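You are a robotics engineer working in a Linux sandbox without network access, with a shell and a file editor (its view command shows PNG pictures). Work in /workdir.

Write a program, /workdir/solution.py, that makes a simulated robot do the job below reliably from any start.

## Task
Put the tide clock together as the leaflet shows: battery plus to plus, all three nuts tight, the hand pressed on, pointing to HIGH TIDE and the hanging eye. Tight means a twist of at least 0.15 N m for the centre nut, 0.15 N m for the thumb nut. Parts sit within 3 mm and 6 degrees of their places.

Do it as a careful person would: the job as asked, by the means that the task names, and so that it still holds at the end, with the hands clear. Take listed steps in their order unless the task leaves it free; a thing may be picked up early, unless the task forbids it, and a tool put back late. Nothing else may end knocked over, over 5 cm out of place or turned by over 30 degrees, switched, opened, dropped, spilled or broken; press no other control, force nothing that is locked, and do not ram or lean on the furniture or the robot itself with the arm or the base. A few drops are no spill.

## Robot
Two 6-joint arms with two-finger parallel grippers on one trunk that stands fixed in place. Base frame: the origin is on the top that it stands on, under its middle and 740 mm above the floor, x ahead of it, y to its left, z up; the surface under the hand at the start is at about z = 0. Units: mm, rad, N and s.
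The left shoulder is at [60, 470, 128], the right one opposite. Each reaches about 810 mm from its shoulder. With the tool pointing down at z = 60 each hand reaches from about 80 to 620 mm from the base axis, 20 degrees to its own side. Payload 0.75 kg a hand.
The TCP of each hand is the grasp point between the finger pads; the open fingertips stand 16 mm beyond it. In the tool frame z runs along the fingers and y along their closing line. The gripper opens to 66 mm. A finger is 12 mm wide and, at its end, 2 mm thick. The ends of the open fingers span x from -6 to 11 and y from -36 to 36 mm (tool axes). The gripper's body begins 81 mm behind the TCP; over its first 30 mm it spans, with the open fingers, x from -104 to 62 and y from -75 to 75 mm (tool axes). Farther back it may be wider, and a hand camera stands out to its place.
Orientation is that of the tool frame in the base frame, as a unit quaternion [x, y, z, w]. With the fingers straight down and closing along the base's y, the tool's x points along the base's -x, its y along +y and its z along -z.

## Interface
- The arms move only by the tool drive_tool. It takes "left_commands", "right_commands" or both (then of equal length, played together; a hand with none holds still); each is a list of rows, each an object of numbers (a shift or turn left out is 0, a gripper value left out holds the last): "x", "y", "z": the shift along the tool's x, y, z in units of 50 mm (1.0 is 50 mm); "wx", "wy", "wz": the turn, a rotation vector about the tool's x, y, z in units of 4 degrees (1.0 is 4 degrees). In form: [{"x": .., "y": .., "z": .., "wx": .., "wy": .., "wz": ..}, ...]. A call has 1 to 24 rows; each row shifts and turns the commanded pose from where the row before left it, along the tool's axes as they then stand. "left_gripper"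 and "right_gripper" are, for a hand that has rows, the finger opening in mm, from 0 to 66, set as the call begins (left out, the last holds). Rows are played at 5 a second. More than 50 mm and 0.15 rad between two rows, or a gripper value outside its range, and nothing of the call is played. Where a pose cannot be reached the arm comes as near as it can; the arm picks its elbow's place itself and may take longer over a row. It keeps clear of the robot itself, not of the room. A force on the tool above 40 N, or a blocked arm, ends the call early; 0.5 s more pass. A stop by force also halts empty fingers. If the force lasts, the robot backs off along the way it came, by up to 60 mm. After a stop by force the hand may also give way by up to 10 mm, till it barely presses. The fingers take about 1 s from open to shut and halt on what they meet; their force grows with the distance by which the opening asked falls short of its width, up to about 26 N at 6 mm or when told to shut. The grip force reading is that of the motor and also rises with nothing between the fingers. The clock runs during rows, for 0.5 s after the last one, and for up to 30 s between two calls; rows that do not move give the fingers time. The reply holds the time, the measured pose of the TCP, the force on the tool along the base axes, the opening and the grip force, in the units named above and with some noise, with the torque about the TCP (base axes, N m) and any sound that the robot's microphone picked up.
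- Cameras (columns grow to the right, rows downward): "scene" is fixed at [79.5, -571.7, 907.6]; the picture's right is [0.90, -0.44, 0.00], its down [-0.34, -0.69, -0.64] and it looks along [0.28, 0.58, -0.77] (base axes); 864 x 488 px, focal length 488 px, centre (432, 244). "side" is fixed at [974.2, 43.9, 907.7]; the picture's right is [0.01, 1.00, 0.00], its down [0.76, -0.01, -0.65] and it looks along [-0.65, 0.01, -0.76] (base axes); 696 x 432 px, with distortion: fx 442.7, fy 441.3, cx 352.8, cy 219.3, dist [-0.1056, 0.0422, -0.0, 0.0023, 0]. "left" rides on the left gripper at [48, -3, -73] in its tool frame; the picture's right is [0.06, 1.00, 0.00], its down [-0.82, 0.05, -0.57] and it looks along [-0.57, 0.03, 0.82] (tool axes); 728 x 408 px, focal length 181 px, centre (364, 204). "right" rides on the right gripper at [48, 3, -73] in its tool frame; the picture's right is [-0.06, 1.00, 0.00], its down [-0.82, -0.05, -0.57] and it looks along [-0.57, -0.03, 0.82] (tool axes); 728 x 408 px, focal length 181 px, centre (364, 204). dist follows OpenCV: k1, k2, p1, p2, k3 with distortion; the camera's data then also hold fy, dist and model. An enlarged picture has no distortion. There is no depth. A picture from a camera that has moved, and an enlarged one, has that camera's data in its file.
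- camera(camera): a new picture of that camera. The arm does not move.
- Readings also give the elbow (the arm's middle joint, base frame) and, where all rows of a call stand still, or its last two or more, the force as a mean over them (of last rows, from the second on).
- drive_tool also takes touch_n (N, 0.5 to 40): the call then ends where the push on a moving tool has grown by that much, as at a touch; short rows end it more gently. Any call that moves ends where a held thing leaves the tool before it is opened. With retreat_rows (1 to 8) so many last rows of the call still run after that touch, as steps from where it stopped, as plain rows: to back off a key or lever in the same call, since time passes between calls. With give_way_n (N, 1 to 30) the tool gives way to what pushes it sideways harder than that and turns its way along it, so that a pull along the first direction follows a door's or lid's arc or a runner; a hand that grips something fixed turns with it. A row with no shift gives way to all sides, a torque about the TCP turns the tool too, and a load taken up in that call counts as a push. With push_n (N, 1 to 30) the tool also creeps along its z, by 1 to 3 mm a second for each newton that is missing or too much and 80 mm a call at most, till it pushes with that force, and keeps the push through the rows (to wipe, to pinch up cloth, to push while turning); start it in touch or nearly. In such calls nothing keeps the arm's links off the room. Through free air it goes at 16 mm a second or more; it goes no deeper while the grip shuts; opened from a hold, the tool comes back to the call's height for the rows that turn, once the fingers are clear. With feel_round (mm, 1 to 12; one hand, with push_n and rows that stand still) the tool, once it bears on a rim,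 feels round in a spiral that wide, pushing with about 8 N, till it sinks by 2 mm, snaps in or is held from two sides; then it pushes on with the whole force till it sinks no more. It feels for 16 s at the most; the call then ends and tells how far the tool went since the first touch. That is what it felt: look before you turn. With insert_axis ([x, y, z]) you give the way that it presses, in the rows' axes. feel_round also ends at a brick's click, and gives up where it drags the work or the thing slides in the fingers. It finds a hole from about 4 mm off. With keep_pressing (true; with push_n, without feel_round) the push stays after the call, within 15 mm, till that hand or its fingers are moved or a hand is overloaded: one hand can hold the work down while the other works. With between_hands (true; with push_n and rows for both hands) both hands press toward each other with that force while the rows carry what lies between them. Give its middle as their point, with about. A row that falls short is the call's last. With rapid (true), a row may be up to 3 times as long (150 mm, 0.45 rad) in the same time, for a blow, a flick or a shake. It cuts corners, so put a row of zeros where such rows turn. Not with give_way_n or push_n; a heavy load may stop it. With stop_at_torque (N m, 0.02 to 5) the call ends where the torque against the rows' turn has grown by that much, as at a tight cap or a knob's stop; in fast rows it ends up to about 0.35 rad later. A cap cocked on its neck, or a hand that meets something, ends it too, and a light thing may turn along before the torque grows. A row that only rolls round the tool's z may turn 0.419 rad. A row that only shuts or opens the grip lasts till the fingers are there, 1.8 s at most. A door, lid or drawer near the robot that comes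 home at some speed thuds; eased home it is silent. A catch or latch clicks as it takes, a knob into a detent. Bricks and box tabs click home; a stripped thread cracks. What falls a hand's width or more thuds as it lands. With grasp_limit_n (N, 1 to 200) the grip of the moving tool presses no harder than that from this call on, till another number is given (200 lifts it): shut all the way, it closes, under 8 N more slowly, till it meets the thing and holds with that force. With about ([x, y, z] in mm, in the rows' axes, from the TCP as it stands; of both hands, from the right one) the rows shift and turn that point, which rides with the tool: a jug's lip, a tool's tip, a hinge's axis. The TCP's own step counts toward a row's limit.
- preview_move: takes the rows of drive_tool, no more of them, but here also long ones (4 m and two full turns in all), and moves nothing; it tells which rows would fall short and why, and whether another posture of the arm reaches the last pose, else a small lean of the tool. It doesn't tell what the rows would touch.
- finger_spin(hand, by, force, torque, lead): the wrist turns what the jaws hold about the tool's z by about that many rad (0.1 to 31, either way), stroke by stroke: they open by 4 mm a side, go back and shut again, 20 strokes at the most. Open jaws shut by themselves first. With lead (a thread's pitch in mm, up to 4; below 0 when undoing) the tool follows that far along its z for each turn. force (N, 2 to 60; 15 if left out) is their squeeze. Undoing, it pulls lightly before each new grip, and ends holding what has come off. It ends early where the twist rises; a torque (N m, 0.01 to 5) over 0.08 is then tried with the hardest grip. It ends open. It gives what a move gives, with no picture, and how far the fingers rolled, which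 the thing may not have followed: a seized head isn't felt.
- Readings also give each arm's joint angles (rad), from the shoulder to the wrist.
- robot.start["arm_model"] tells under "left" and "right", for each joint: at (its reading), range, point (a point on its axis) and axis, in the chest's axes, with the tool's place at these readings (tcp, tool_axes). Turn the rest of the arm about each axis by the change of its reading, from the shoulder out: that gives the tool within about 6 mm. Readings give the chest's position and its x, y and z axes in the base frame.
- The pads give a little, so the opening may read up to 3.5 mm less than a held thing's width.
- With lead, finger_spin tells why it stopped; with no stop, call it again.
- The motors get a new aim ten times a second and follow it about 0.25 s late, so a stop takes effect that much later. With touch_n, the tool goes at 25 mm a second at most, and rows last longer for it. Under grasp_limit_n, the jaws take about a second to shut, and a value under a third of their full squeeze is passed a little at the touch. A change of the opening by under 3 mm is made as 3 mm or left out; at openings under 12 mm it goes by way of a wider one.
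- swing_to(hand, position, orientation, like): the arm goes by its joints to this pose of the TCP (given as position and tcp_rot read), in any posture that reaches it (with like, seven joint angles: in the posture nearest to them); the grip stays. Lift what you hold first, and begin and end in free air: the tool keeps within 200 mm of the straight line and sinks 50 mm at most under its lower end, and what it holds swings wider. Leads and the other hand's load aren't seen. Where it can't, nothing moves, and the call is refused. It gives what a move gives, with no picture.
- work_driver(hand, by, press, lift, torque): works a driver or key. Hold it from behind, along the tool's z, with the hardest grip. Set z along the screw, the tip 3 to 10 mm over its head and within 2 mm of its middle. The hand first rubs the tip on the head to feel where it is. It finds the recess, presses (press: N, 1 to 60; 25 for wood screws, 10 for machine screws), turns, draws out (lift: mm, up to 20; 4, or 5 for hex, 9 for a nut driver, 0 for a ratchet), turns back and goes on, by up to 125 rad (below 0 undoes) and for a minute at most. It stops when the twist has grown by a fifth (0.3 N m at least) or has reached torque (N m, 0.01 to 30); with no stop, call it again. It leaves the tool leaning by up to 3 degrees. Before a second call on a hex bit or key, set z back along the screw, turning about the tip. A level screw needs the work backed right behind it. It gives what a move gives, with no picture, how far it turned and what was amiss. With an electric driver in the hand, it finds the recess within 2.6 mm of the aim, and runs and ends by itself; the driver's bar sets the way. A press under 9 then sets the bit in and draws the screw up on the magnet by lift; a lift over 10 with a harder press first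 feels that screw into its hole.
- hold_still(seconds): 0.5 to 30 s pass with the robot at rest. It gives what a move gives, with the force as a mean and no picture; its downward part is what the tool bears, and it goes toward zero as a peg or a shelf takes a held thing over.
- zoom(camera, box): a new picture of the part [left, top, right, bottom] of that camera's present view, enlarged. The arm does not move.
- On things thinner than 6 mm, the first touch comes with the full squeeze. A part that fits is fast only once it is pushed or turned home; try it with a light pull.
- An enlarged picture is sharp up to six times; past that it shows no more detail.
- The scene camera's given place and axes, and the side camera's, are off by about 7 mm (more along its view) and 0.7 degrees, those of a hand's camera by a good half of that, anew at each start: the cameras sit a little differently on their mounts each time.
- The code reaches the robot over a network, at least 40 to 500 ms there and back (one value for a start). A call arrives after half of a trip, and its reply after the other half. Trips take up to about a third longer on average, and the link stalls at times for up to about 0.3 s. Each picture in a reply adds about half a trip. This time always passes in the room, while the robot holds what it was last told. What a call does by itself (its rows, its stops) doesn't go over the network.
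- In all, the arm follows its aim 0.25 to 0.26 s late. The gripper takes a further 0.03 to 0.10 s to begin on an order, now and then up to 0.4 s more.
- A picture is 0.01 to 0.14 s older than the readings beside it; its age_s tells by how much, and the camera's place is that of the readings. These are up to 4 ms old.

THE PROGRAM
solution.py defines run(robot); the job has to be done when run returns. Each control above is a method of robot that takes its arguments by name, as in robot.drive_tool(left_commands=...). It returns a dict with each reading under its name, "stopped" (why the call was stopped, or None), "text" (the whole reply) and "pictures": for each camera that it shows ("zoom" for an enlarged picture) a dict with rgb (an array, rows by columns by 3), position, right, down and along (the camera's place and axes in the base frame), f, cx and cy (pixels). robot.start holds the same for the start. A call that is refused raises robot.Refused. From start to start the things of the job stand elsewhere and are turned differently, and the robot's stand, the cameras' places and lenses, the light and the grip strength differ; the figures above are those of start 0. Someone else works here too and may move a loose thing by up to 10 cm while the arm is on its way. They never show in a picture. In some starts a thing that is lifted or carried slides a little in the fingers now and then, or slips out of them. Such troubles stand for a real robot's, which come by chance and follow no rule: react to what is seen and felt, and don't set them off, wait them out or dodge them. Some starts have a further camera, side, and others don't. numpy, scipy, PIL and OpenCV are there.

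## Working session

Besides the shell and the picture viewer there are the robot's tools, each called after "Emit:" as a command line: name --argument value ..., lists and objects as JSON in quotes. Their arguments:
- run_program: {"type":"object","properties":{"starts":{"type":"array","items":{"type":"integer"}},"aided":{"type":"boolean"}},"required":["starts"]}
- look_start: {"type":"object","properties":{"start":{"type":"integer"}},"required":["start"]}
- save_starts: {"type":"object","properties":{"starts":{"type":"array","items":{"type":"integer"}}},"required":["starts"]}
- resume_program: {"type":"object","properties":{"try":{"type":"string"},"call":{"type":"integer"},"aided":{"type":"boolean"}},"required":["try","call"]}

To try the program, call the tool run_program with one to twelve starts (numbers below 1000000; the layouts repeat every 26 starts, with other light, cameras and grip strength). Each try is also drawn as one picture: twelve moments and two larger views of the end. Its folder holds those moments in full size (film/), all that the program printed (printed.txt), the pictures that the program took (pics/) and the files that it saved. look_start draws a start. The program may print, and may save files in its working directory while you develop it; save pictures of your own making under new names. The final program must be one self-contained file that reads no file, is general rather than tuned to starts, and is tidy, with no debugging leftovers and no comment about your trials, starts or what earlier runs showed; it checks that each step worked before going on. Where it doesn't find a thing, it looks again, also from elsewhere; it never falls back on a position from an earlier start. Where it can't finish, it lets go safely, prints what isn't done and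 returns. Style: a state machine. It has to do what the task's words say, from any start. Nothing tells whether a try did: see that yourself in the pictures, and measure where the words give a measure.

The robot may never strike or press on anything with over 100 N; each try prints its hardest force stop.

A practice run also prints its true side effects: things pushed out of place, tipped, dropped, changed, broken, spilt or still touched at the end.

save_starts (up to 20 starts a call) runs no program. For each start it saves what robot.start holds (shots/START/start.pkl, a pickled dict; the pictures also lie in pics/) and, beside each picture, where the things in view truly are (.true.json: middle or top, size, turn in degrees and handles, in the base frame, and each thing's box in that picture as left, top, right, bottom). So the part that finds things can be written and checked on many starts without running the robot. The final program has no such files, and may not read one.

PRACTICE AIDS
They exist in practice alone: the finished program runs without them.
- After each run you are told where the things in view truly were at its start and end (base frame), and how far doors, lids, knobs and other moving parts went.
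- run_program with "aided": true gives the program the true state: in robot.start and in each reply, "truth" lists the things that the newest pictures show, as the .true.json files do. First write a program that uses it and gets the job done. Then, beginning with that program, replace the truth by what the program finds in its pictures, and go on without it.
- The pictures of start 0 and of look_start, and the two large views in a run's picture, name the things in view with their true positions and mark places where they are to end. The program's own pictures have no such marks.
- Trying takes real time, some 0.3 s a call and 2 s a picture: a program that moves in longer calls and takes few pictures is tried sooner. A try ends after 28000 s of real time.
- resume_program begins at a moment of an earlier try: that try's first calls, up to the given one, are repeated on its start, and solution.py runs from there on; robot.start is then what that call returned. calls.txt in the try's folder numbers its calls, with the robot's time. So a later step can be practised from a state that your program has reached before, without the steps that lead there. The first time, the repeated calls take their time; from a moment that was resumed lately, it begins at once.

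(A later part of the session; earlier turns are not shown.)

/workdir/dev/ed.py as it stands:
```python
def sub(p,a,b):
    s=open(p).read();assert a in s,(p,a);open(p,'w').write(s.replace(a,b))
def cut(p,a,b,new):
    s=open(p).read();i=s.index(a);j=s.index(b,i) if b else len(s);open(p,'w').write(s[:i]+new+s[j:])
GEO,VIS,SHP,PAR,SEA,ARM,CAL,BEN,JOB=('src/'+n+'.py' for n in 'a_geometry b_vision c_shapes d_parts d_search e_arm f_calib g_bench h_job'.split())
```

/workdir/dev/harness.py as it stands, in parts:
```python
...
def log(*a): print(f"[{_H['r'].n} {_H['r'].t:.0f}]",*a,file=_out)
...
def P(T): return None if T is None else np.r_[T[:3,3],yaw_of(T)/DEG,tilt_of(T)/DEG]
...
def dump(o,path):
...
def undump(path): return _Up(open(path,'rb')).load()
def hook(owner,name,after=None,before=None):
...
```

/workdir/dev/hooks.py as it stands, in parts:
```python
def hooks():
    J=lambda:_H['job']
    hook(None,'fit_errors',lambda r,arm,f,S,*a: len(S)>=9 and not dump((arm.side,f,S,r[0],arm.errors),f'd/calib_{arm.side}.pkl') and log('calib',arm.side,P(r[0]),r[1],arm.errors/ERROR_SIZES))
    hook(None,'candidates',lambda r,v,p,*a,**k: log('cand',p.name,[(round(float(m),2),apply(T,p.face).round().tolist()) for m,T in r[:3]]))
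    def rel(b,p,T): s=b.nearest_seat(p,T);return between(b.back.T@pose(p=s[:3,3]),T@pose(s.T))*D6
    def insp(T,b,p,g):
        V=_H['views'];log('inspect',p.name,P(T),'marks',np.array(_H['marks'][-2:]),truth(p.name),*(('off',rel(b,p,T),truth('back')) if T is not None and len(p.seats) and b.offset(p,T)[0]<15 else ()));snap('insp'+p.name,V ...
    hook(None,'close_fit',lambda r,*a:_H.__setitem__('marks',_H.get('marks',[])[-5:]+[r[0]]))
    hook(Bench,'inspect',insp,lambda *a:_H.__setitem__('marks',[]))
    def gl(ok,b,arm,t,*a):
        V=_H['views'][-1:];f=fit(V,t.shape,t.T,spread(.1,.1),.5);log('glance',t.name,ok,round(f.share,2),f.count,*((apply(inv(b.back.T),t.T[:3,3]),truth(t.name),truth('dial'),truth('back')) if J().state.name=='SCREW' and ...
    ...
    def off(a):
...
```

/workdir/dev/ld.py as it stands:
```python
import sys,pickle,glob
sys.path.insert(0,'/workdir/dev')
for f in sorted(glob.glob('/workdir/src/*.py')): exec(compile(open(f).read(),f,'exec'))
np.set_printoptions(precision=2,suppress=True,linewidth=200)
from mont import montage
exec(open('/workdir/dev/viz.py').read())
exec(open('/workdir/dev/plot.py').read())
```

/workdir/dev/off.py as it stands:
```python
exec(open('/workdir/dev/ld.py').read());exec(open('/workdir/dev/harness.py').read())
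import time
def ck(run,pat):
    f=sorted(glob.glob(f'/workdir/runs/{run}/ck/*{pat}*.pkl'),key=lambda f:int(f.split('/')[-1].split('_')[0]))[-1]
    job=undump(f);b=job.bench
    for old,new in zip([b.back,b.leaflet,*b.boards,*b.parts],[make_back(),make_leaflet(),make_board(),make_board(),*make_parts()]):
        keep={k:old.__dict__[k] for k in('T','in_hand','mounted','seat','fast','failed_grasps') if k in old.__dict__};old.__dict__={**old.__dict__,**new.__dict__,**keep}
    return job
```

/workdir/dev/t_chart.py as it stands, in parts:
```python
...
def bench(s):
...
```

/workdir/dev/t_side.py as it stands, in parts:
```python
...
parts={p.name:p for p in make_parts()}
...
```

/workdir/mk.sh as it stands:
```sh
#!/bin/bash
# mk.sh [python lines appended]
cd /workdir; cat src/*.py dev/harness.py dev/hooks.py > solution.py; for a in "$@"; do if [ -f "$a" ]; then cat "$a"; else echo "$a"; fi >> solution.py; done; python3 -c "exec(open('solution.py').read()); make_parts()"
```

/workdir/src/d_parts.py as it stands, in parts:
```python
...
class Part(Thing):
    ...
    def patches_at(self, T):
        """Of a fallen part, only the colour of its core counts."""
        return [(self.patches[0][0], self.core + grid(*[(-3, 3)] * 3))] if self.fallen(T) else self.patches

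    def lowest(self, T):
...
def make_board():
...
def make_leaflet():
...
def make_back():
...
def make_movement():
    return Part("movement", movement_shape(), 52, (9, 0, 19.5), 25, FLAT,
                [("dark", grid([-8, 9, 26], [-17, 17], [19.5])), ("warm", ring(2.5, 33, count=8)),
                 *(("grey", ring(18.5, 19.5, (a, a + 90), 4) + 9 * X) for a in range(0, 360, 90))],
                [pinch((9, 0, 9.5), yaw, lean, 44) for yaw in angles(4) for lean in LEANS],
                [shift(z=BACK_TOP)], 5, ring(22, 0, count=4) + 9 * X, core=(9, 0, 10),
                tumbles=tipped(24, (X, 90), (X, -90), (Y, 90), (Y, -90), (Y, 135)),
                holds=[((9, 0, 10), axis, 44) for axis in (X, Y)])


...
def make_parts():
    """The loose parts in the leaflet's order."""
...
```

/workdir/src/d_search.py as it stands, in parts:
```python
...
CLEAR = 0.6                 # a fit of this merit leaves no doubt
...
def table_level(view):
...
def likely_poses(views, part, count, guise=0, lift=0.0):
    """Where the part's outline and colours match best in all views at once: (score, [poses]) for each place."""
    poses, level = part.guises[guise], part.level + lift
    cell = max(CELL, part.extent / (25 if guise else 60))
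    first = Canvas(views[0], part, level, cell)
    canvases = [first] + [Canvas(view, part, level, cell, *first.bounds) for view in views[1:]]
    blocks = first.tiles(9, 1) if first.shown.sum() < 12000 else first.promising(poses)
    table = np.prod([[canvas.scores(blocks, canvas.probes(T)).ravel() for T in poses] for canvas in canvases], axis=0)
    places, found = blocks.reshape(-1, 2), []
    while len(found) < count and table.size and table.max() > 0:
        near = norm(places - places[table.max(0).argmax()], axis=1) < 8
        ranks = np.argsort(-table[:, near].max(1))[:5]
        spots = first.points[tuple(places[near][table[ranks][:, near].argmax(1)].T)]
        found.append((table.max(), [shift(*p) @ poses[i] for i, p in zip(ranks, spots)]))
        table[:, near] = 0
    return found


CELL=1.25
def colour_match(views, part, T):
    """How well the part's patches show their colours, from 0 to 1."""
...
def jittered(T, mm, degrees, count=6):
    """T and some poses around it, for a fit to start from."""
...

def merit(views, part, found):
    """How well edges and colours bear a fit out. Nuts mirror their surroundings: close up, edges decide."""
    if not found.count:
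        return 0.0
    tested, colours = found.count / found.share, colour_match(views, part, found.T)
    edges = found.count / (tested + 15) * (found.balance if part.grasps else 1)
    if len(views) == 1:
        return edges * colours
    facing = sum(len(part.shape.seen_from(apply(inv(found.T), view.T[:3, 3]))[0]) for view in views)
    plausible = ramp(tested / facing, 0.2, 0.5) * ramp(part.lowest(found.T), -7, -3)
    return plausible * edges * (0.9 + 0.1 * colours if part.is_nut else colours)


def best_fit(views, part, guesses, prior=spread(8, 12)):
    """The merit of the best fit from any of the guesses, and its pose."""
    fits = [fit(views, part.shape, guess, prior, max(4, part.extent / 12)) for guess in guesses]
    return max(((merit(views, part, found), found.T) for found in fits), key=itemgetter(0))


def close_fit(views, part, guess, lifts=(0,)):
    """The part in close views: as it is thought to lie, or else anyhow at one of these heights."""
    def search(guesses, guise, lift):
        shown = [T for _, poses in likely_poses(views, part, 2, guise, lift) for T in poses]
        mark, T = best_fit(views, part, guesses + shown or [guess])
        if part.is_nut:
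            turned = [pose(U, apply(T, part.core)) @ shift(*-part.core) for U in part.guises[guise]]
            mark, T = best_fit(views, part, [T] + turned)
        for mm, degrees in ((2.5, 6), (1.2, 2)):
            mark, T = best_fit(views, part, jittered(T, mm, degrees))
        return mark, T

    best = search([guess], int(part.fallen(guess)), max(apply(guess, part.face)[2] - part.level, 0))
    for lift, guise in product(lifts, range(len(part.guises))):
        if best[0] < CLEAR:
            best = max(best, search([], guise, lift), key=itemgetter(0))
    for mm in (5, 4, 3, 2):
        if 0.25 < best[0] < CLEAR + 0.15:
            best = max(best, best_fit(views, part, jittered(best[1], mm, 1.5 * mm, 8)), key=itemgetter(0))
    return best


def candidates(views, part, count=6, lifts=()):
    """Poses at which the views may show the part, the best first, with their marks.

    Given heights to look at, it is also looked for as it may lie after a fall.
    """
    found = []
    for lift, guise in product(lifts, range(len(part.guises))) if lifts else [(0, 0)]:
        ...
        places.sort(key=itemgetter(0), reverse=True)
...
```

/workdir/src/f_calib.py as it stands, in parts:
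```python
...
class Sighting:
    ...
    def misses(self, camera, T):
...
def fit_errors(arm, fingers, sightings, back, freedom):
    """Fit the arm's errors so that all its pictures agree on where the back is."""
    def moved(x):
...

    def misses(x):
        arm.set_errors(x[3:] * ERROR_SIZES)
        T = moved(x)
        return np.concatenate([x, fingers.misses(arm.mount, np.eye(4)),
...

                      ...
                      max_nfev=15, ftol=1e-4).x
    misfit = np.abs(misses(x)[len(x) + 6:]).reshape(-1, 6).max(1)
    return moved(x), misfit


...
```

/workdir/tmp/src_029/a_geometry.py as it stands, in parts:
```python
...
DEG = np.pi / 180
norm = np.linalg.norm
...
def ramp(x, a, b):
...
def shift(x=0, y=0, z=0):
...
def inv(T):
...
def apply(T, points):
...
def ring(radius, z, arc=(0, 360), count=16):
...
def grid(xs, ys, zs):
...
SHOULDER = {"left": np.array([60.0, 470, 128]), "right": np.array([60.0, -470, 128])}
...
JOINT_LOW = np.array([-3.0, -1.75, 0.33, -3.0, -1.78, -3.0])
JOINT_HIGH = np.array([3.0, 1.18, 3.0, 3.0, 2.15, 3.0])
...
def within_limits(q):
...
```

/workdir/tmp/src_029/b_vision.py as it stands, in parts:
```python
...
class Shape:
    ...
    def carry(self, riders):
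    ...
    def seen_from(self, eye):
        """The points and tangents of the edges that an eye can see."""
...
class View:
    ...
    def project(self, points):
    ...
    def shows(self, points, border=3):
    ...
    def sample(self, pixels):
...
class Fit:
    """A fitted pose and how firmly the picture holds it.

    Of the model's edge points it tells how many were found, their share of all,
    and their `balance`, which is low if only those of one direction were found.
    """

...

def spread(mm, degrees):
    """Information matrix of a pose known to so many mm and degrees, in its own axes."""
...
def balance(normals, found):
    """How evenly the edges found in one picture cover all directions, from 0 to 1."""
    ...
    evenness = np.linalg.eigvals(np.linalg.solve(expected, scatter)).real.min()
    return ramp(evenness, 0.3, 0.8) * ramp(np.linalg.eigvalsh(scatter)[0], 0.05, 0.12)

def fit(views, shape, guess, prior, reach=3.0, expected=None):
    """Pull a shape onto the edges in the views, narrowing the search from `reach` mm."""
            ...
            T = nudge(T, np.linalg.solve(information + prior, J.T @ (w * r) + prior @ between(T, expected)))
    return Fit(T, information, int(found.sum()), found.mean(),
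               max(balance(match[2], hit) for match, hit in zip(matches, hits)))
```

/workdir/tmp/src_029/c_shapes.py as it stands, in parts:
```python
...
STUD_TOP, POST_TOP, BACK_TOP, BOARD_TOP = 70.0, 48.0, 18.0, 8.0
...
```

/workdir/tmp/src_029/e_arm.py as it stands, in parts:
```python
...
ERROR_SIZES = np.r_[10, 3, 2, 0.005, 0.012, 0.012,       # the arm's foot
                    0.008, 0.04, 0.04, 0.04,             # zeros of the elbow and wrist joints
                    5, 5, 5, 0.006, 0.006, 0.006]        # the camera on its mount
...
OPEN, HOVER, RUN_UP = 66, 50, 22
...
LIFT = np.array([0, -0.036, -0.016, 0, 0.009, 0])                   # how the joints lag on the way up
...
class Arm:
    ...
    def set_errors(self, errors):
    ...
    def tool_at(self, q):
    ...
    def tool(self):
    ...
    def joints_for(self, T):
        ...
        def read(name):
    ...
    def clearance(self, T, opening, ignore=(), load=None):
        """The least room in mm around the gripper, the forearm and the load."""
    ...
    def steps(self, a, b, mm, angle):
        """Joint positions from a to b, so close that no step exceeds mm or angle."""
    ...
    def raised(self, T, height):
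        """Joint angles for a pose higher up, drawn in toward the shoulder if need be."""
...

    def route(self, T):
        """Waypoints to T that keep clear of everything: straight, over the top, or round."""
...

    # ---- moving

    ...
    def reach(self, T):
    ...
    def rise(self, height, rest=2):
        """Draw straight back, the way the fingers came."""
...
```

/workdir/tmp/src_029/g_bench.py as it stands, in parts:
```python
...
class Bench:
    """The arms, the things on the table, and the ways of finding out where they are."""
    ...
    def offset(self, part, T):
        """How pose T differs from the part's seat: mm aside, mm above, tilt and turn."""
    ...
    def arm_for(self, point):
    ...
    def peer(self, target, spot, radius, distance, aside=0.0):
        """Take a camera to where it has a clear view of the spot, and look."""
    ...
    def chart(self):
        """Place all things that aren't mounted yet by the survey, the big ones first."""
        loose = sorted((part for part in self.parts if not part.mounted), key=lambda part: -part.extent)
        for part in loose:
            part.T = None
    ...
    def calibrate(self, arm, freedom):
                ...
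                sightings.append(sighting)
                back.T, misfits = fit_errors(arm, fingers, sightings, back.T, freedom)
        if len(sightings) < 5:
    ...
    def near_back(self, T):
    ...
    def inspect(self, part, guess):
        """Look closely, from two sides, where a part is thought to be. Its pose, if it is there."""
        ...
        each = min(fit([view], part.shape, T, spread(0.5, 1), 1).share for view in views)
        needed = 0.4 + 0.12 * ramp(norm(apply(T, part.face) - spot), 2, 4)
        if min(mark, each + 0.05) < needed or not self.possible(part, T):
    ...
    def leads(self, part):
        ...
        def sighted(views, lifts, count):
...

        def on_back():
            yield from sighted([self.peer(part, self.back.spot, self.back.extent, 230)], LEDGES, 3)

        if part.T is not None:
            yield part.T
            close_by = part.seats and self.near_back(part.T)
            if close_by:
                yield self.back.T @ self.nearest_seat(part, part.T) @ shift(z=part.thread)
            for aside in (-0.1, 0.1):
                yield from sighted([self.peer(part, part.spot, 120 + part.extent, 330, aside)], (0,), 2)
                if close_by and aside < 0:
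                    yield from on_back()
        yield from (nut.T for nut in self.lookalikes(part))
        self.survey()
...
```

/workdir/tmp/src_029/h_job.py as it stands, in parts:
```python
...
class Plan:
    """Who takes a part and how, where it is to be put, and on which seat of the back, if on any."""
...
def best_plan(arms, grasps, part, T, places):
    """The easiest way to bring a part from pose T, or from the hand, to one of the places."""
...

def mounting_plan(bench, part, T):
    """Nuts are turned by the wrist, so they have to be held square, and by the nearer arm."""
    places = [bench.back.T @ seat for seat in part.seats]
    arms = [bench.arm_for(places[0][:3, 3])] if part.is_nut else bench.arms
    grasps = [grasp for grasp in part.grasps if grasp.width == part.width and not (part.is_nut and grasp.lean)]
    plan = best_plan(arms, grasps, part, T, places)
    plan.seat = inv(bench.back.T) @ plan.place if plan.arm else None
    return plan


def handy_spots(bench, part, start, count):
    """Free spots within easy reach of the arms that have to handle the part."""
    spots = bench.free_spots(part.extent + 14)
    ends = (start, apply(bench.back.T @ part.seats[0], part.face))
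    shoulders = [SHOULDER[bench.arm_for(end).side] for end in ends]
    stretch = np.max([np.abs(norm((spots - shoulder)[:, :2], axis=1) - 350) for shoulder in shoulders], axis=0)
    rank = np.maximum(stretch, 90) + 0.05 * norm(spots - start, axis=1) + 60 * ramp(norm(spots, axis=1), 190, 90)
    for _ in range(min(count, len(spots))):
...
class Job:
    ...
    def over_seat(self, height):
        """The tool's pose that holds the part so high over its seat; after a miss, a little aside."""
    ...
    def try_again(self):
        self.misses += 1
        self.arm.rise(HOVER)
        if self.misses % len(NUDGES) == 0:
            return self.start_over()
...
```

```bash
cd /workdir && cat > tmp/q.py <<'E'
exec(open('/workdir/dev/off.py').read())
np.set_printoptions(precision=3)
for run,ns in (('029_start111',(443,446,451,455,460,467,468,469)),('029_start109',(560,563,564,565))):
  for n in ns:
    f=glob.glob(f'runs/{run}/ck/{n}_*')
    if f: a=undump(f[0]).arm;print(n,f[0].split('/')[-1],'q',a.q,'q-aim',(a.q-a.aim)*1e3,a.tool[:3,3],a.force)
rows=[]
for f in glob.glob('runs/02[679]_start*/ck/*_ALIGN_*')+glob.glob('runs/02[679]_start*/ck/*_CARRY_*'):
    try: a=undump(f).arm
    except Exception as e: continue
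    if not a.parked: rows.append((('CARRY' in f),a.q[2],(a.q-a.aim)[1]*1e3,(a.q-a.aim)[2]*1e3,a.tool[2,3]-a.tool_at(a.aim-LIFT)[2,3],'rim' in f))
R=np.array(rows)
for c in (0,1):
  for lo,hi in ((.3,.5),(.5,.6),(.6,.7),(.7,.8),(.8,1),(1,1.3),(1.3,1.7),(1.7,3)):
    S=R[(R[:,0]==c)&(R[:,1]>=lo)&(R[:,1]<hi)]
    if len(S): print(c,lo,hi,len(S),int(S[:,5].sum()),'shoulder',np.percentile(S[:,2],[0,50,100]),'dz',np.percentile(S[:,4],[0,50,100]))
E
python3 tmp/q.py
```

```text
443 443_INSERT_rim.pkl q [ 1.162  0.811  0.763  0.087  1.522 -1.203] q-aim [ 2.311 13.192 14.121  2.789 -0.591 -3.042] [275.564  56.575  88.647] [-0.2  0.5 -1.8]
446 446_LOCATE_BACK_rim.pkl q [ 1.162  0.793  0.589  0.079  1.684 -1.202] q-aim [ 1.73  25.383 17.844 -0.468 -3.723 -0.757] [276.655  54.326 150.737] [-3.2 -7.5 -6.2]
451 451_CARRY_rim.pkl q [-0.039 -0.345  1.865  0.091  1.592  0.018] q-aim [ 4.636 26.716  0.32  -1.352  5.558 -2.06 ] [ 319.054 -469.043  245.087] [ 2.7 -0.5 -3.2]
455 455_ALIGN_rim.pkl q [ 1.15   0.785  0.631  0.112  1.679 -1.207] q-aim [ -2.576 -16.552  79.613  -0.948 -30.256   1.969] [274.637  49.204 142.856] [-2.8 -7.  -5.7]
460 460_INSERT_rim.pkl q [ 1.165  0.739  0.887  0.097  1.403 -1.106] q-aim [ 2.229 14.062  9.378  3.902  5.171  0.834] [272.581  58.439  92.33 ] [ 0.2 -0.3 -1.1]
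467 467_LOCATE_BACK_rim.pkl q [ 1.169  0.743  0.81   0.098  1.489 -1.1  ] q-aim [ 2.07  64.693 20.595  1.809 -6.051  0.685] [269.687  58.286 113.141] [ 0.   0.5 -5.6]
468 468_RECOVER_rim.pkl q [ 0.802  0.413  1.131  0.096  1.524 -0.764] q-aim [0. 0. 0. 0. 0. 0.] [ 391.559 -107.588  186.016] [1.1 1.2 0.5]
469 469_LOCATE_BACK_rim.pkl q [ 0.802  0.412  1.132  0.096  1.523 -0.764] q-aim [-0.141 -0.353  0.896 -0.001 -0.576 -0.167] [ 391.556 -107.693  185.916] [0.5 1.4 1.1]
560 560_CARRY_rim.pkl q [0.778 0.631 1.191 0.442 1.177 0.219] q-aim [ 0.283 65.262 15.747 -2.713 -2.665 -7.743] [401.242 -29.327  79.994] [-0.5  1.1 -7.3]
563 563_LOCATE_BACK_rim.pkl q [ 1.106  0.88   0.444 -0.054  1.675  0.521] q-aim [ -2.576  35.208 -25.101   0.937  23.125  -2.543] [337.058  53.123 148.018] [-4.8 -9.2 -6.6]
564 564_RECOVER_rim.pkl q [ 0.986  0.875  0.619 -0.034  1.676  0.466] q-aim [0. 0. 0. 0. 0. 0.] [380.393  -4.363  96.354] [-2.  -5.3 -2.3]
565 565_LOCATE_BACK_rim.pkl q [ 0.99   0.902  0.352 -0.035  1.89   0.455] q-aim [-1.395 20.934  7.487 -3.9   -6.703 -6.551] [374.98   -6.934 159.962] [-0.7 -1.8 -6. ]
0 0.3 0.5 3 3 shoulder [ 8.32  13.402 33.032] dz [11.887 12.047 12.649]
0 0.5 0.6 6 4 shoulder [-8.826 18.123 32.554] dz [ 8.217 11.502 16.672]
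0 0.6 0.7 14 9 shoulder [-16.552  10.6    24.328] dz [ 8.842 12.761 18.479]
0 0.7 0.8 9 8 shoulder [ 7.682 16.341 20.175] dz [ 8.192 13.009 14.77 ]
0 0.8 1 13 7 shoulder [-0.418 11.825 74.919] dz [-33.263  12.801  17.345]
0 1 1.3 37 1 shoulder [-4.663  8.799 52.002] dz [-3.466 15.088 19.606]
0 1.3 1.7 168 3 shoulder [-6.862  9.292 57.956] dz [-4.025 13.654 22.387]
0 1.7 3 14 0 shoulder [-2.898  3.046 45.498] dz [ 2.944 14.642 19.572]
1 0.3 0.5 2 0 shoulder [ 4.716  7.437 10.159] dz [1.166 3.089 5.011]
1 0.5 0.6 1 0 shoulder [19.168 19.168 19.168] dz [15.731 15.731 15.731]
1 0.6 0.7 1 0 shoulder [61.237 61.237 61.237] dz [-9.194 -9.194 -9.194]
1 0.7 0.8 1 0 shoulder [39.557 39.557 39.557] dz [-12.875 -12.875 -12.875]
1 0.8 1 10 1 shoulder [31.702 50.255 62.749] dz [-10.64   -7.766   0.676]
1 1 1.3 24 6 shoulder [18.823 47.664 65.262] dz [-16.595  -5.392  15.415]
1 1.3 1.7 77 16 shoulder [27.321 44.862 56.593] dz [-10.424  -3.184   0.002]
1 1.7 3 177 13 shoulder [ 7.693 30.591 48.914] dz [-6.258  2.248  8.282]
```

```bash
cd /workdir && cat > tmp/e.py <<'E'
exec(open('/workdir/dev/ed.py').read())
sub(SEA,"CELL=1.25\n","")
sub(SEA,"cell = max(CELL, part.extent / (25 if guise else 60))","cell = part.extent / 22 if guise and len(views) > 1 else max(1.25, part.extent / (25 if guise else 60))")
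sub(SEA,"first.shown.sum() < 12000","first.shown.sum() < 12000 * len(views)")
cut(SEA,'def close_fit','def candidates','''def close_fit(views, part, guess, lifts=(0,)):
    """The part in close views: as it is thought to lie, or else anyhow at one of these heights."""
    def search(guesses, guise, lift):
        places = [place for step in (-4, 0, 4) for place in likely_poses(views, part, 2, guise, lift + step)]
        places.sort(key=itemgetter(0), reverse=True)
        mark, T = best_fit(views, part, guesses + [T for _, poses in places[:3] for T in poses] or [guess])
        for mm, degrees in ((2.5, 6), (1.2, 2)):
            mark, T = best_fit(views, part, jittered(T, mm, degrees))
        return mark, T

    fallen = int(part.fallen(guess))
    lift = part.lowest(guess) - BOARD_TOP / 2 if fallen else apply(guess, part.face)[2] - part.level
    best = search([guess], fallen, max(lift, 0))
    for lift, guise in product(lifts, range(len(part.guises))):
        if best[0] < CLEAR:
            best = max(best, search([], guise, lift), key=itemgetter(0))
    for mm in (4, 2, 1):
        if 0.25 < best[0] < CLEAR + 0.15:
            best = max(best, best_fit(views, part, jittered(best[1], mm, 1.5 * mm, 8)), key=itemgetter(0))
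    return best


''')
cut(SEA,'def merit','def best_fit','''def merit(views, part, found):
    """How well edges and colours bear a fit out. Nuts mirror their surroundings: close up, edges decide."""
    if not found.count:
        return 0.0
    tested, colours = found.count / found.share, colour_match(views, part, found.T)
    edges = found.count / (tested + 15) * (found.balance if part.grasps else 1)
    if len(views) == 1:
        return edges * colours
    facing = sum(len(part.shape.seen_from(apply(inv(found.T), view.T[:3, 3]))[0]) for view in views)
    plausible = ramp(tested / min(facing, 600), 0.2, 0.5) * ramp(part.lowest(found.T), -7, -3)
    return plausible * edges * (0.9 + 0.1 * colours if part.is_nut else colours)


''')
sub(VIS,'''    return Fit(T, information, int(found.sum()), found.mean(),
               max(balance(match[2], hit) for match, hit in zip(matches, hits)))''','''    agreement = ramp(min(hit.mean() for hit in hits) / (found.mean() + 1e-6), 0.4, 0.75)
    return Fit(T, information, int(found.sum()), found.mean(),
               agreement * max(balance(match[2], hit) for match, hit in zip(matches, hits)))''')
sub(VIS,"which is low if only those of one direction were found.","which is low if only those of one direction or in one picture were found.")
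sub(PAR,'''        return [(self.patches[0][0], self.core + grid(*[(-3, 3)] * 3))] if self.fallen(T) else self.patches''','''        core = self.core + grid(*[(-3, 3)] * 3)
        return [(name, core) for name, _ in self.patches[:2]] if self.fallen(T) else self.patches''')
sub(PAR,'''[19.5])), ("warm", ring(2.5, 33, count=8)),
                 *(("grey", ring(18.5, 19.5, (a, a + 90), 4) + 9 * X) for a in range(0, 360, 90))],''','''[19.5])),
                 *(("grey", ring(18.5, 19.5, (a, a + 90), 4) + 9 * X) for a in range(0, 360, 90)),
                 ("warm", ring(2.5, 33, count=8))],''')
# bench
sub(BEN,'''        """Place all things that aren't mounted yet by the survey, the big ones first."""
        loose = sorted((part for part in self.parts if not part.mounted), key=lambda part: -part.extent)
''','''        """Place all things that aren't on their seats yet by the survey, the big ones first."""
        loose = [part for part in sorted(self.parts, key=lambda part: -part.extent)
                 if not part.mounted and (part.T is None or self.offset(part, part.T)[0] > 10)]
''')
sub(BEN,'''        def on_back():
            yield from sighted(''','''        def on_back():
            yield self.back.T @ part.seats[0] @ shift(z=part.thread)
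            yield from sighted(''')
cut(BEN,"            close_by = part.seats and","        yield from (nut.T for nut",'''            for aside in (-0.1, 0.1):
                yield from sighted([self.peer(part, part.spot, 120 + part.extent, 330, aside)], (0,), 2)
                if aside < 0 and part.seats and self.near_back(part.T):
                    yield from on_back()
''')
sub(BEN,"back.T, misfits = fit_errors(","back.T = fit_errors(")
sub(CAL,'''    misfit = np.abs(misses(x)[len(x) + 6:]).reshape(-1, 6).max(1)
    return moved(x), misfit''','''    arm.set_errors(x[3:] * ERROR_SIZES)
    return moved(x)''')
sub('dev/hooks.py',"dump((arm.side,f,S,r[0],arm.errors),f'd/calib_{arm.side}.pkl') and log('calib',arm.side,P(r[0]),r[1],","dump((arm.side,f,S,r,arm.errors),f'd/calib_{arm.side}.pkl') and log('calib',arm.side,P(r),")
# route
cut(ARM,"    def route(self, T):","    # ---- moving",'''    def detours(self, T):
        """Ways to T, as lists of joint positions to pass: straight, over the top, then round."""
        yield []
        tops = [[self.raised(P, max(z - P[2, 3], 0)) for P in (self.tool, T)] for z in (140, 220)]
        yield from ([q for q in top if q is not None] for top in tops)
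        tops = [(a, b) for a, b in tops if a is not None and b is not None]
        for a, b in tops:
            for via in (np.r_[a[:5], b[5]], np.r_[b[:5], a[5]], self.reach(self.home)):
                yield [a, via, b]
        draws = np.random.default_rng(0).uniform([0, -0.7, -0.4, -0.4], [1, 0.7, 0.1, 0.4], (30, 4))
        for (share, waist, shoulder, elbow), (a, b) in product(draws, tops):
            if within_limits(via := a + share * (b - a) + (waist, shoulder, elbow, 0, -shoulder - elbow, 0)):
                yield [a, via, b]

    def route(self, T):
        """Waypoints to T that keep clear of everything; only near its ends may the way be narrow."""
        load = apply(self.held.in_hand, self.held.shape.points[::6]) if self.held else None

        def room(tool):
            return self.clearance(tool, self.opening, load=load)

        def free(tool):
            return room(tool) > min(22, *(gap - 2 + 0.15 * norm((tool - end)[:2, 3]) for end, gap in ends))

        goal = self.joints_for(T)
        if goal is None:
            return None
        here = np.clip(self.q, JOINT_LOW + 1e-3, JOINT_HIGH - 1e-3)
        ends = [(end, room(end)) for end in (self.tool_at(here), T)]
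        for vias in self.detours(T):
            stops = [here, *vias, goal]
            if all(free(self.tool_at(q)) for a, b in zip(stops, stops[1:]) for q in self.steps(a, b, 25, 0.25)):
                return stops[1:]
        return None

''')
cut(JOB,"def mounting_plan","def handy_spots",'''def mounting_plan(bench, part, T):
    """Nuts are turned by the wrist, so they have to be held square, and by the nearer arm.

    An arm at full stretch is unsteady and slow to lift, so it is a last resort for any part.
    """
    places = [bench.back.T @ seat for seat in part.seats]
    point, best = places[0][:3, 3], Plan(np.inf)
    grasps = [grasp for grasp in part.grasps if grasp.width == part.width and not (part.is_nut and grasp.lean)]
    for arm in [bench.arm_for(point)] if part.is_nut else bench.arms:
        plan = best_plan([arm], grasps, part, T, places)
        plan.cost += 4 * ramp(norm((point - SHOULDER[arm.side])[:2]), 575, 600)
        if plan.cost < best.cost:
            best, plan.seat = plan, inv(bench.back.T) @ plan.place
    return best


''')
sub(JOB,'''        self.misses += 1
        self.arm.rise(HOVER)
''','''        self.misses += 1
        self.arm.rise(self.over_seat(self.part.entry + HOVER)[2, 3] - self.arm.tool[2, 3], rest=4)
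''')
E
python3 tmp/e.py && ./mk.sh && cat > dev/t_all.py <<'E'
# replay logged inspections through Bench.inspect: t_all.py k n runs...
exec(open('/workdir/dev/off.py').read())
import re
k,N=int(sys.argv[1]),int(sys.argv[2]);num=lambda f:int(f.split('/')[-1].split('_')[0]);todo=[];marks=[]
hook(None,'close_fit',lambda r,*a:marks.append(round(float(r[0]),2)))
for run in sorted(r for p in sys.argv[3:] for r in glob.glob(f'/workdir/runs/{p}*')):
    off=np.zeros(2);files=glob.glob(run+'/d/*_insp.pkl')
    for l in open(run+'/out.txt'):
        m=re.match(r'\[(\d+) \d+\] inspect ([a-z ]+?) (None|\[.*?\]) marks (\[.*?\]) (\[\[.*?\]\]|\[\])',l)
        if not m: continue
        n,name,res,tr=int(m[1]),m[2],None if m[3]=='None' else np.array(m[3][1:-1].split(),float),np.array(eval(m[5]))
        if not len(tr): continue
        if name=='back' and res is not None: off=res[:2]+8.5*np.array([np.cos(res[3]*DEG),np.sin(res[3]*DEG)])-tr[0][:2]
        todo.append((run,n,min(files,key=lambda f:abs(num(f)+2-n)),[np.r_[t[:2]+off,t[2]] for t in tr],m[4]))
np.random.default_rng(0).shuffle(todo)
for run,n,f,tr,old in todo[k::2][:N]:
    V,name,g,T=undump(f);j=undump(max((c for c in glob.glob(run+'/ck/*_LOCATE*.pkl') if num(c)<n),key=lambda c:(num(c),'BACK' in c)));b=j.bench
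    for o,new in zip([b.back,b.leaflet,*b.boards,*b.parts],[make_back(),make_leaflet(),make_board(),make_board(),*make_parts()]):
        o.__dict__={**new.__dict__,**{x:o.__dict__[x] for x in('T','in_hand','mounted','seat','fast')}}
    b.back.shape.carry([(p.shape,p.seat) for p in b.parts if p.mounted])
    p=b.back if name=='back' else j.part
    if p.name!=name: continue
    it=iter(V);b.peer=lambda *a:next(it);marks.clear();t=time.time();U=b.inspect(p,g)
    there=any(all(v.shows(c[None],border=60)[0] for v in V) for c in tr) or name=='back'
    d=None if U is None else min(norm((apply(U,p.face)-c)[:2]) for c in tr)
    tag='MISS' if U is None and there else 'none' if U is None else 'FALSE' if d>22 else 'new' if T is None else 'DIFF' if norm(U[:3,3]-T[:3,3])>.7 or U[:3,2]@T[:3,2]<np.cos(.05) else 'ok'
    print(tag,run[14:],n,name,marks,'was',old,'%.1fs'%(time.time()-t),*((P(U),P(T)) if tag in('DIFF','FALSE','new') else ()),flush=True)
E
(timeout 560 python3 dev/t_all.py 0 150 029 028 > tmp/c1.txt 2>&1 & timeout 560 python3 dev/t_all.py 1 150 029 028 > tmp/c2.txt 2>&1; wait); cat tmp/c1.txt tmp/c2.txt | cut -d' ' -f1 | sort | uniq -c;  cat tmp/c1.txt tmp/c2.txt | grep -vE '^(ok|none)' | sed 's/  */ /g' | sort
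```

```text
      9 MISS
      9 new
     53 none
     88 ok
MISS 028_start78 235 centre nut [0.37] was [0.6 0.35] 8.3s
MISS 029_start106 227 movement [0.35] was [0.19] 11.0s
MISS 029_start106 331 movement [0.31] was [0.16] 10.7s
MISS 029_start108 447 back [0.38] was [0.38] 14.2s
MISS 029_start108 601 back [0.38] was [0.38] 14.7s
MISS 029_start109 725 back [0.36] was [0.37] 15.7s
MISS 029_start116 437 back [0.22] was [0.35] 13.2s
MISS 029_start116 470 back [0.2] was [0.23] 12.2s
MISS 029_start116 474 back [0.35] was [0.35] 18.4s
new 029_start106 518 movement [0.59] was [0.32] 12.4s [287.61 361. 21.96 104.24 89.53] None
new 029_start108 401 back [0.8] was [0.42] 5.5s [296.7 104.18 0.77 -0.74 0. ] None
new 029_start111 1018 thumb nut [0.67] was [0.32] 7.3s [ 185.31 -301.74 10.97 -88.93 90.35] None
new 029_start111 535 thumb nut [0.65] was [0.46] 7.4s [ 165.54 -146.15 10.23 175.1 90.2 ] None
new 029_start111 541 thumb nut [0.71] was [0.51] 6.3s [ 165.59 -146.41 10.8 -175.12 90.28] None
new 029_start111 634 thumb nut [0.69] was [0.45] 6.9s [ 165.55 -146.32 10.61 -178.4 90.29] None
new 029_start111 642 thumb nut [0.71] was [0.49] 7.5s [ 185.19 -301.74 11.42 -89.77 90.54] None
new 029_start111 673 thumb nut [0.74] was [0.44] 7.9s [ 165.57 -146.22 10.51 169.08 90.44] None
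new 029_start111 963 thumb nut [0.69] was [0.51] 7.3s [ 165.54 -146.37 10.67 -177.85 90.26] None
```

```bash
cd /workdir && python3 dev/t_why.py 028 78:235 && cp tmp/m.png tmp/m1.png && python3 dev/t_why.py 029 106:227 112:763 112:796 && python3 -c "
import cv2,numpy as np
cv2.imwrite('tmp/m.png',cv2.resize(np.vstack([cv2.imread('tmp/m1.png'),cv2.imread('tmp/m.png')]),None,fx=.8,fy=.8,interpolation=3))"
```

```text
78:235 centre nut guess [194.28   2.52   0.81  -0.06   0.2 ] fit [ 194.1     1.48   14.69 -177.17  175.42] merit 0.37 share 0.36 n 164 bal 1.00 vis 1.00 col 1.00 each [np.float64(0.34), np.float64(0.41)] poss True 8.1s
106:227 movement guess [295.4  380.1   -5.57  96.02  91.01] fit [ 273.47  339.94   16.28 -158.25   85.37] merit 0.35 share 0.36 n 213 bal 1.00 vis 1.00 col 1.00 each [np.float64(0.35), np.float64(0.38)] poss True 11.9s
112:763 thumb nut guess [ 97.86 178.58  11.83 -85.45  90.23] fit [ 98.55 178.55  10.8  -92.88  90.31] merit 0.50 share 0.61 n 218 bal 0.50 vis 1.00 col 1.00 each [np.float64(0.72), np.float64(0.57)] poss True 8.9s
112:796 thumb nut guess [ 50.18 208.41  10.66 -84.56  90.12] fit [ 50.54 209.12  12.61 -83.72  90.2 ] merit 0.34 share 0.61 n 178 bal 0.57 vis 1.00 col 1.00 each [np.float64(0.6), np.float64(0.69)] poss True 8.6s
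```

View /workdir/tmp/m.png

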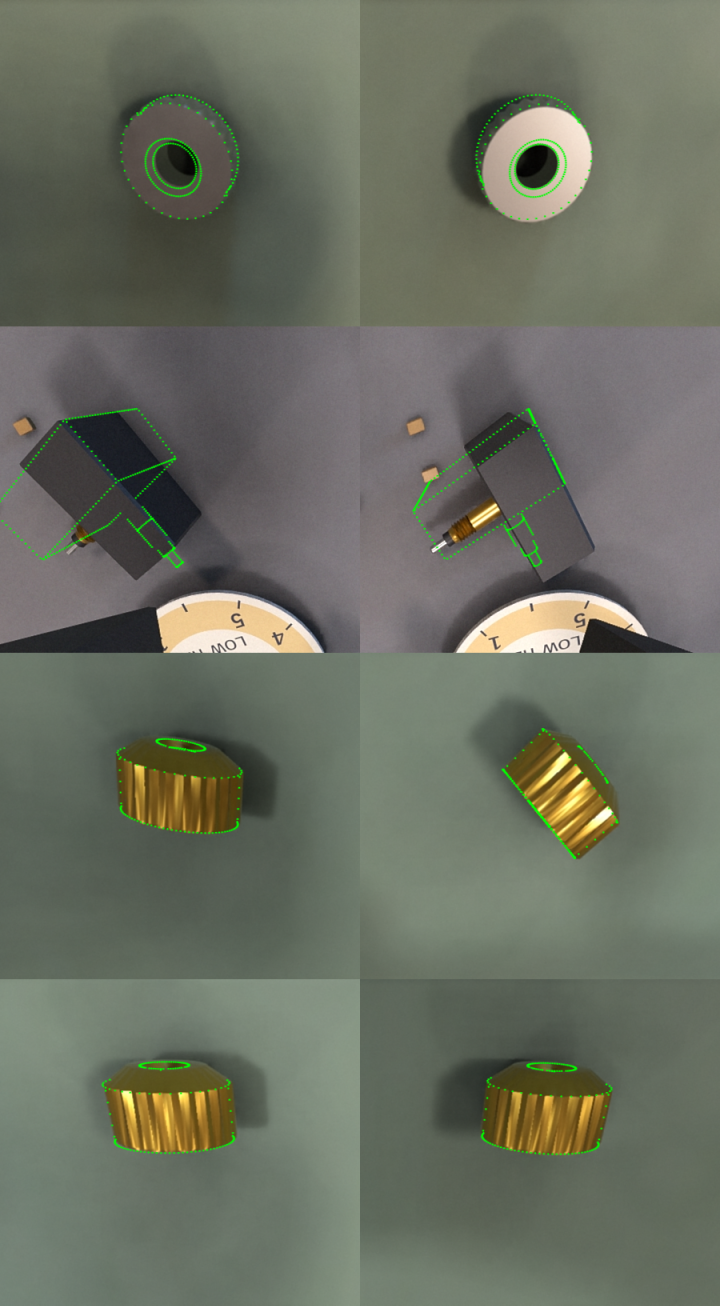

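```bash
cd /workdir && cat > tmp/e.py <<'E'
exec(open('/workdir/dev/ed.py').read())
sub(VIS,"    agreement = ramp(min(hit.mean() for hit in hits) / (found.mean() + 1e-6), 0.4, 0.75)\n","")
sub(VIS,"agreement * max(","max(")
sub(VIS,"those of one direction or in one picture were","those of one direction were")
sub(VIS,"[0], 0.05, 0.12)","[0], 0.03, 0.08)")
sub(BEN,"needed = 0.4 + 0.12 *","needed = (0.25 if part is self.back else 0.4) + 0.12 *")
E
python3 tmp/e.py; cat > tmp/q.py <<'E'
exec(open('/workdir/dev/t_side.py').read().split("if __name__")[0])
for n in (225,329):
  V,name,g,T=undump(f'runs/029_start106/d/{n}_insp.pkl');p=parts[name]
  for lift in (-4,0,4):
    for s,Ps in likely_poses(V,p,2,1,lift): print(n,lift,round(s,2),apply(Ps[0],p.core),P(Ps[0])[3:],[round(float(best_fit(V,p,[T])[0]),2) for T in Ps])
  U=[r for r in pickle.load(open('tmp/ref0.pkl','rb'))+pickle.load(open('tmp/ref1.pkl','rb')) if '106/d/329' in r[0]][0][3]
  f=fit(V,p.shape,U,spread(2,2),2);print('true',apply(U,p.core),merit(V,p,f),f.share,f.balance,colour_match(V,p,f.T),[v.sample(v.project(apply(U,p.core)[None])) for v in V],[table_level(v) for v in V])
E
python3 tmp/q.py
```

```text
225 -4 0.54 [282.8  340.73  22.  ] [-165.   90.] [0.22, 0.17, 0.21, 0.22, 0.27]
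225 -4 0.38 [301.71 345.46  22.31] [  0. 135.] [0.18, 0.13, 0.2, 0.27, 0.29]
225 0 0.56 [281.79 340.95  26.  ] [-165.   90.] [0.25, 0.27, 0.23, 0.27, 0.25]
225 0 0.39 [305.42 348.04  26.31] [ 15. 135.] [0.24, 0.26, 0.22, 0.25, 0.22]
225 4 0.53 [280.77 341.18  30.  ] [-165.   90.] [0.28, 0.24, 0.26, 0.26, 0.23]
225 4 0.42 [299.68 343.54  30.31] [120. 135.] [0.21, 0.25, 0.18, 0.2, 0.27]
true [290.28 351.91  29.65] 0.5327270697403547 0.5636007827788649 0.97296680098412 1.0 [array([[42.45, 50.15, 62.11]], dtype=float32), array([[90.15, 83.48, 85.38]], dtype=float32)] [np.float64(133.8937530517578), np.float64(120.0)]
329 -4 0.43 [282.23 338.41  22.  ] [-165.   90.] [0.28, 0.2, 0.18, 0.24, 0.28]
329 -4 0.31 [263.32 354.96  22.  ] [-75.  90.] [0.17, 0.23, 0.21, 0.21, 0.21]
329 0 0.4 [281.1  338.57  26.  ] [-75.  90.] [0.27, 0.28, 0.26, 0.24, 0.21]
329 0 0.31 [304.74 345.66  26.31] [ 15. 135.] [0.31, 0.19, 0.24, 0.3, 0.21]
329 4 0.41 [277.62 338.72  30.  ] [90. 90.] [0.24, 0.16, 0.22, 0.27, 0.29]
329 4 0.33 [298.89 343.45  30.31] [120. 135.] [0.21, 0.22, 0.27, 0.25, 0.25]
true [290.28 351.91  29.65] 0.7014925373134329 0.724669603524229 1.0 1.0 [array([[26.77, 29.58, 38.5 ]], dtype=float32), array([[103.39,  96.72,  97.05]], dtype=float32)] [np.float64(120.0), np.float64(120.0)]
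```

```bash
cd /workdir && cat > tmp/e.py <<'E'
exec(open('/workdir/dev/ed.py').read())
sub(PAR,'''[("dark", grid([-8, 9, 26], [-17, 17], [19.5])),''','''[*((name, grid([-8, 9, 26], [-17, 17], [19.5])) for name in ("dark", "-wood")),''')
E
python3 tmp/e.py; python3 tmp/q.py | cut -c1-120 | head -6; (timeout 540 python3 dev/t_all.py 0 200 029 028 027 > tmp/c1.txt 2>&1 & timeout 540 python3 dev/t_all.py 1 200 029 028 027 > tmp/c2.txt 2>&1; wait); cat tmp/c1.txt tmp/c2.txt | cut -d' ' -f1 | sort | uniq -c;  cat tmp/c1.txt tmp/c2.txt | grep -vE '^(ok|none)' | sed 's/  */ /g' | sort; cat tmp/c1.txt tmp/c2.txt | grep -E '^none' | grep -E '\[0\.(4[5-9]|[5-9])[0-9, .]*\] was'
```

```text
225 -4 0.85 [292.25 352.55  22.  ] [105.  90.] [0.53, 0.47, 0.49, 0.38, 0.43]
225 -4 0.45 [278.07 338.37  22.  ] [90. 90.] [0.21, 0.23, 0.29, 0.25, 0.19]
225 0 0.88 [291.24 352.77  26.  ] [105.  90.] [0.53, 0.5, 0.49, 0.38, 0.44]
225 0 0.45 [281.79 336.23  26.  ] [-75.  90.] [0.3, 0.21, 0.33, 0.23, 0.26]
225 4 0.88 [290.23 352.99  30.  ] [105.  90.] [0.54, 0.5, 0.49, 0.54, 0.45]
225 4 0.46 [280.77 336.45  30.  ] [105.  90.] [0.28, 0.29, 0.33, 0.3, 0.22]
      2 MISS
      8 new
     33 none
     82 ok
MISS 029_start116 470 back [0.2] was [0.23] 14.7s
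MISS 029_start116 513 back [0.2] was [0.2] 15.1s
new 029_start106 167 movement [0.63] was [0.33] 15.2s [287.42 361.79 21.36 103.97 89.72] None
new 029_start108 485 back [0.38] was [0.38] 16.0s [296.62 104.29 0.31 -0.9 0. ] None
new 029_start108 501 back [0.39] was [0.39] 16.1s [296.56 104.14 0.69 -0.88 0. ] None
new 029_start109 616 back [0.37] was [0.37] 21.1s [303.36 95.73 0.06 -1.73 0. ] None
new 029_start111 677 thumb nut [0.68] was [0.5] 8.7s [ 185.21 -301.93 11.31 -81.64 89.81] None
new 029_start111 729 thumb nut [0.7] was [0.3] 8.6s [ 185.2 -302. 12.12 -94.3 90.43] None
new 029_start111 760 thumb nut [0.74] was [0.44] 8.8s [ 165.49 -146.3 10.51 173.89 90.38] None
new 029_start111 812 thumb nut [0.67] was [0.44] 8.6s [ 184.89 -301.72 10.52 -94.88 90.33] None
none 027_start62 791 thumb nut [0.45] was [0.34] 8.7s
none 028_start83 545 thumb nut [0.45] was [0.2] 18.0s
none 029_start114 512 centre nut [0.49] was [0.48] 9.4s
none 028_start89 361 centre nut [0.46] was [0.32] 9.3s
none 029_start113 647 centre nut [0.49] was [0.56] 9.2s
none 028_start88 953 thumb nut [0.48] was [0.4] 9.3s
none 028_start86 534 centre nut [0.53] was [0.43] 8.7s
```

```bash
cd /workdir && (python3 dev/t_chart.py 26 27 28 29 30 31 > tmp/c1.txt 2>&1 &  time python3 dev/t_chart.py 32 33 34 35 36 37 > tmp/c2.txt 2>&1; wait); cat tmp/c1.txt tmp/c2.txt
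```

```text
26 cent:0.91C,0.37,0.36,0.34,0.29,0.27 thum:0.98T,0.92T,0.90C,0.53,0.33,0.32 ['C', 'T', 'T'] [2, 1, 1, 13, 1]
27 cent:0.92C,0.40,0.26,0.25,0.24,0.21 thum:0.99T,0.98T,0.42,0.34,0.29,0.27 ['C', 'T', 'T'] [1, 1, 1, 11, 1]
28 cent:0.91C,0.23,0.23,0.22,0.17 thum:0.94T,0.82T,0.49,0.35,0.33,0.30 ['C', 'T', 'T'] [1, 1, 1, 13, 1]
29 cent:0.89,0.26,0.26,0.17 thum:0.86T,0.86T,0.33,0.29,0.24,0.17 ['', 'T', 'T'] [1, 3, 1, 13, 3]
30 cent:0.89C,0.21,0.20,0.17,0.02 thum:0.95T,0.93T,0.53,0.37,0.26,0.24 ['C', 'T', 'T'] [2, 1, 0, 13, 1]
31 cent:0.61C,0.41,0.28,0.24 thum:0.92T,0.90T,0.57,0.31,0.30,0.29 ['C', 'T', 'T'] [2, 1, 1, 10, 33]
32 cent:0.92C,0.29,0.26,0.22,0.21,0.14 thum:0.93T,0.89T,0.42,0.39,0.30,0.26 ['C', 'T', 'T'] [1, 1, 1, 13, 1]
33 cent:0.90C,0.39,0.34,0.29 thum:0.99T,0.59,0.45T,0.37,0.36,0.31 ['C', 'T', 'T'] [2, 3, 2, 13, 2]
34 cent:0.98C,0.44T,0.38,0.36,0.30,0.24 thum:0.91T,0.91T,0.60,0.32,0.21,0.03 ['C', 'T', 'T'] [2, 1, 0, 14, 2]
35 cent:0.99C,0.36,0.33,0.31,0.26,0.22 thum:0.99T,0.99T,0.58C,0.39,0.37,0.31 ['C', 'T', 'T'] [1, 65, 1, 13, 2]
36 cent:0.96C,0.64T,0.27,0.26,0.21 thum:0.99T,0.99T,0.88C,0.58,0.38,0.27 ['C', 'T', 'T'] [1, 4, 2, 12, 2]
37 cent:0.92C,0.27,0.26,0.25,0.22,0.08 thum:0.98T,0.90T,0.49,0.36,0.33,0.27 ['C', 'T', 'T'] [2, 1, 1, 12, 1]
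real	3m0.171s
user	5m51.028s
sys	0m4.164s
```

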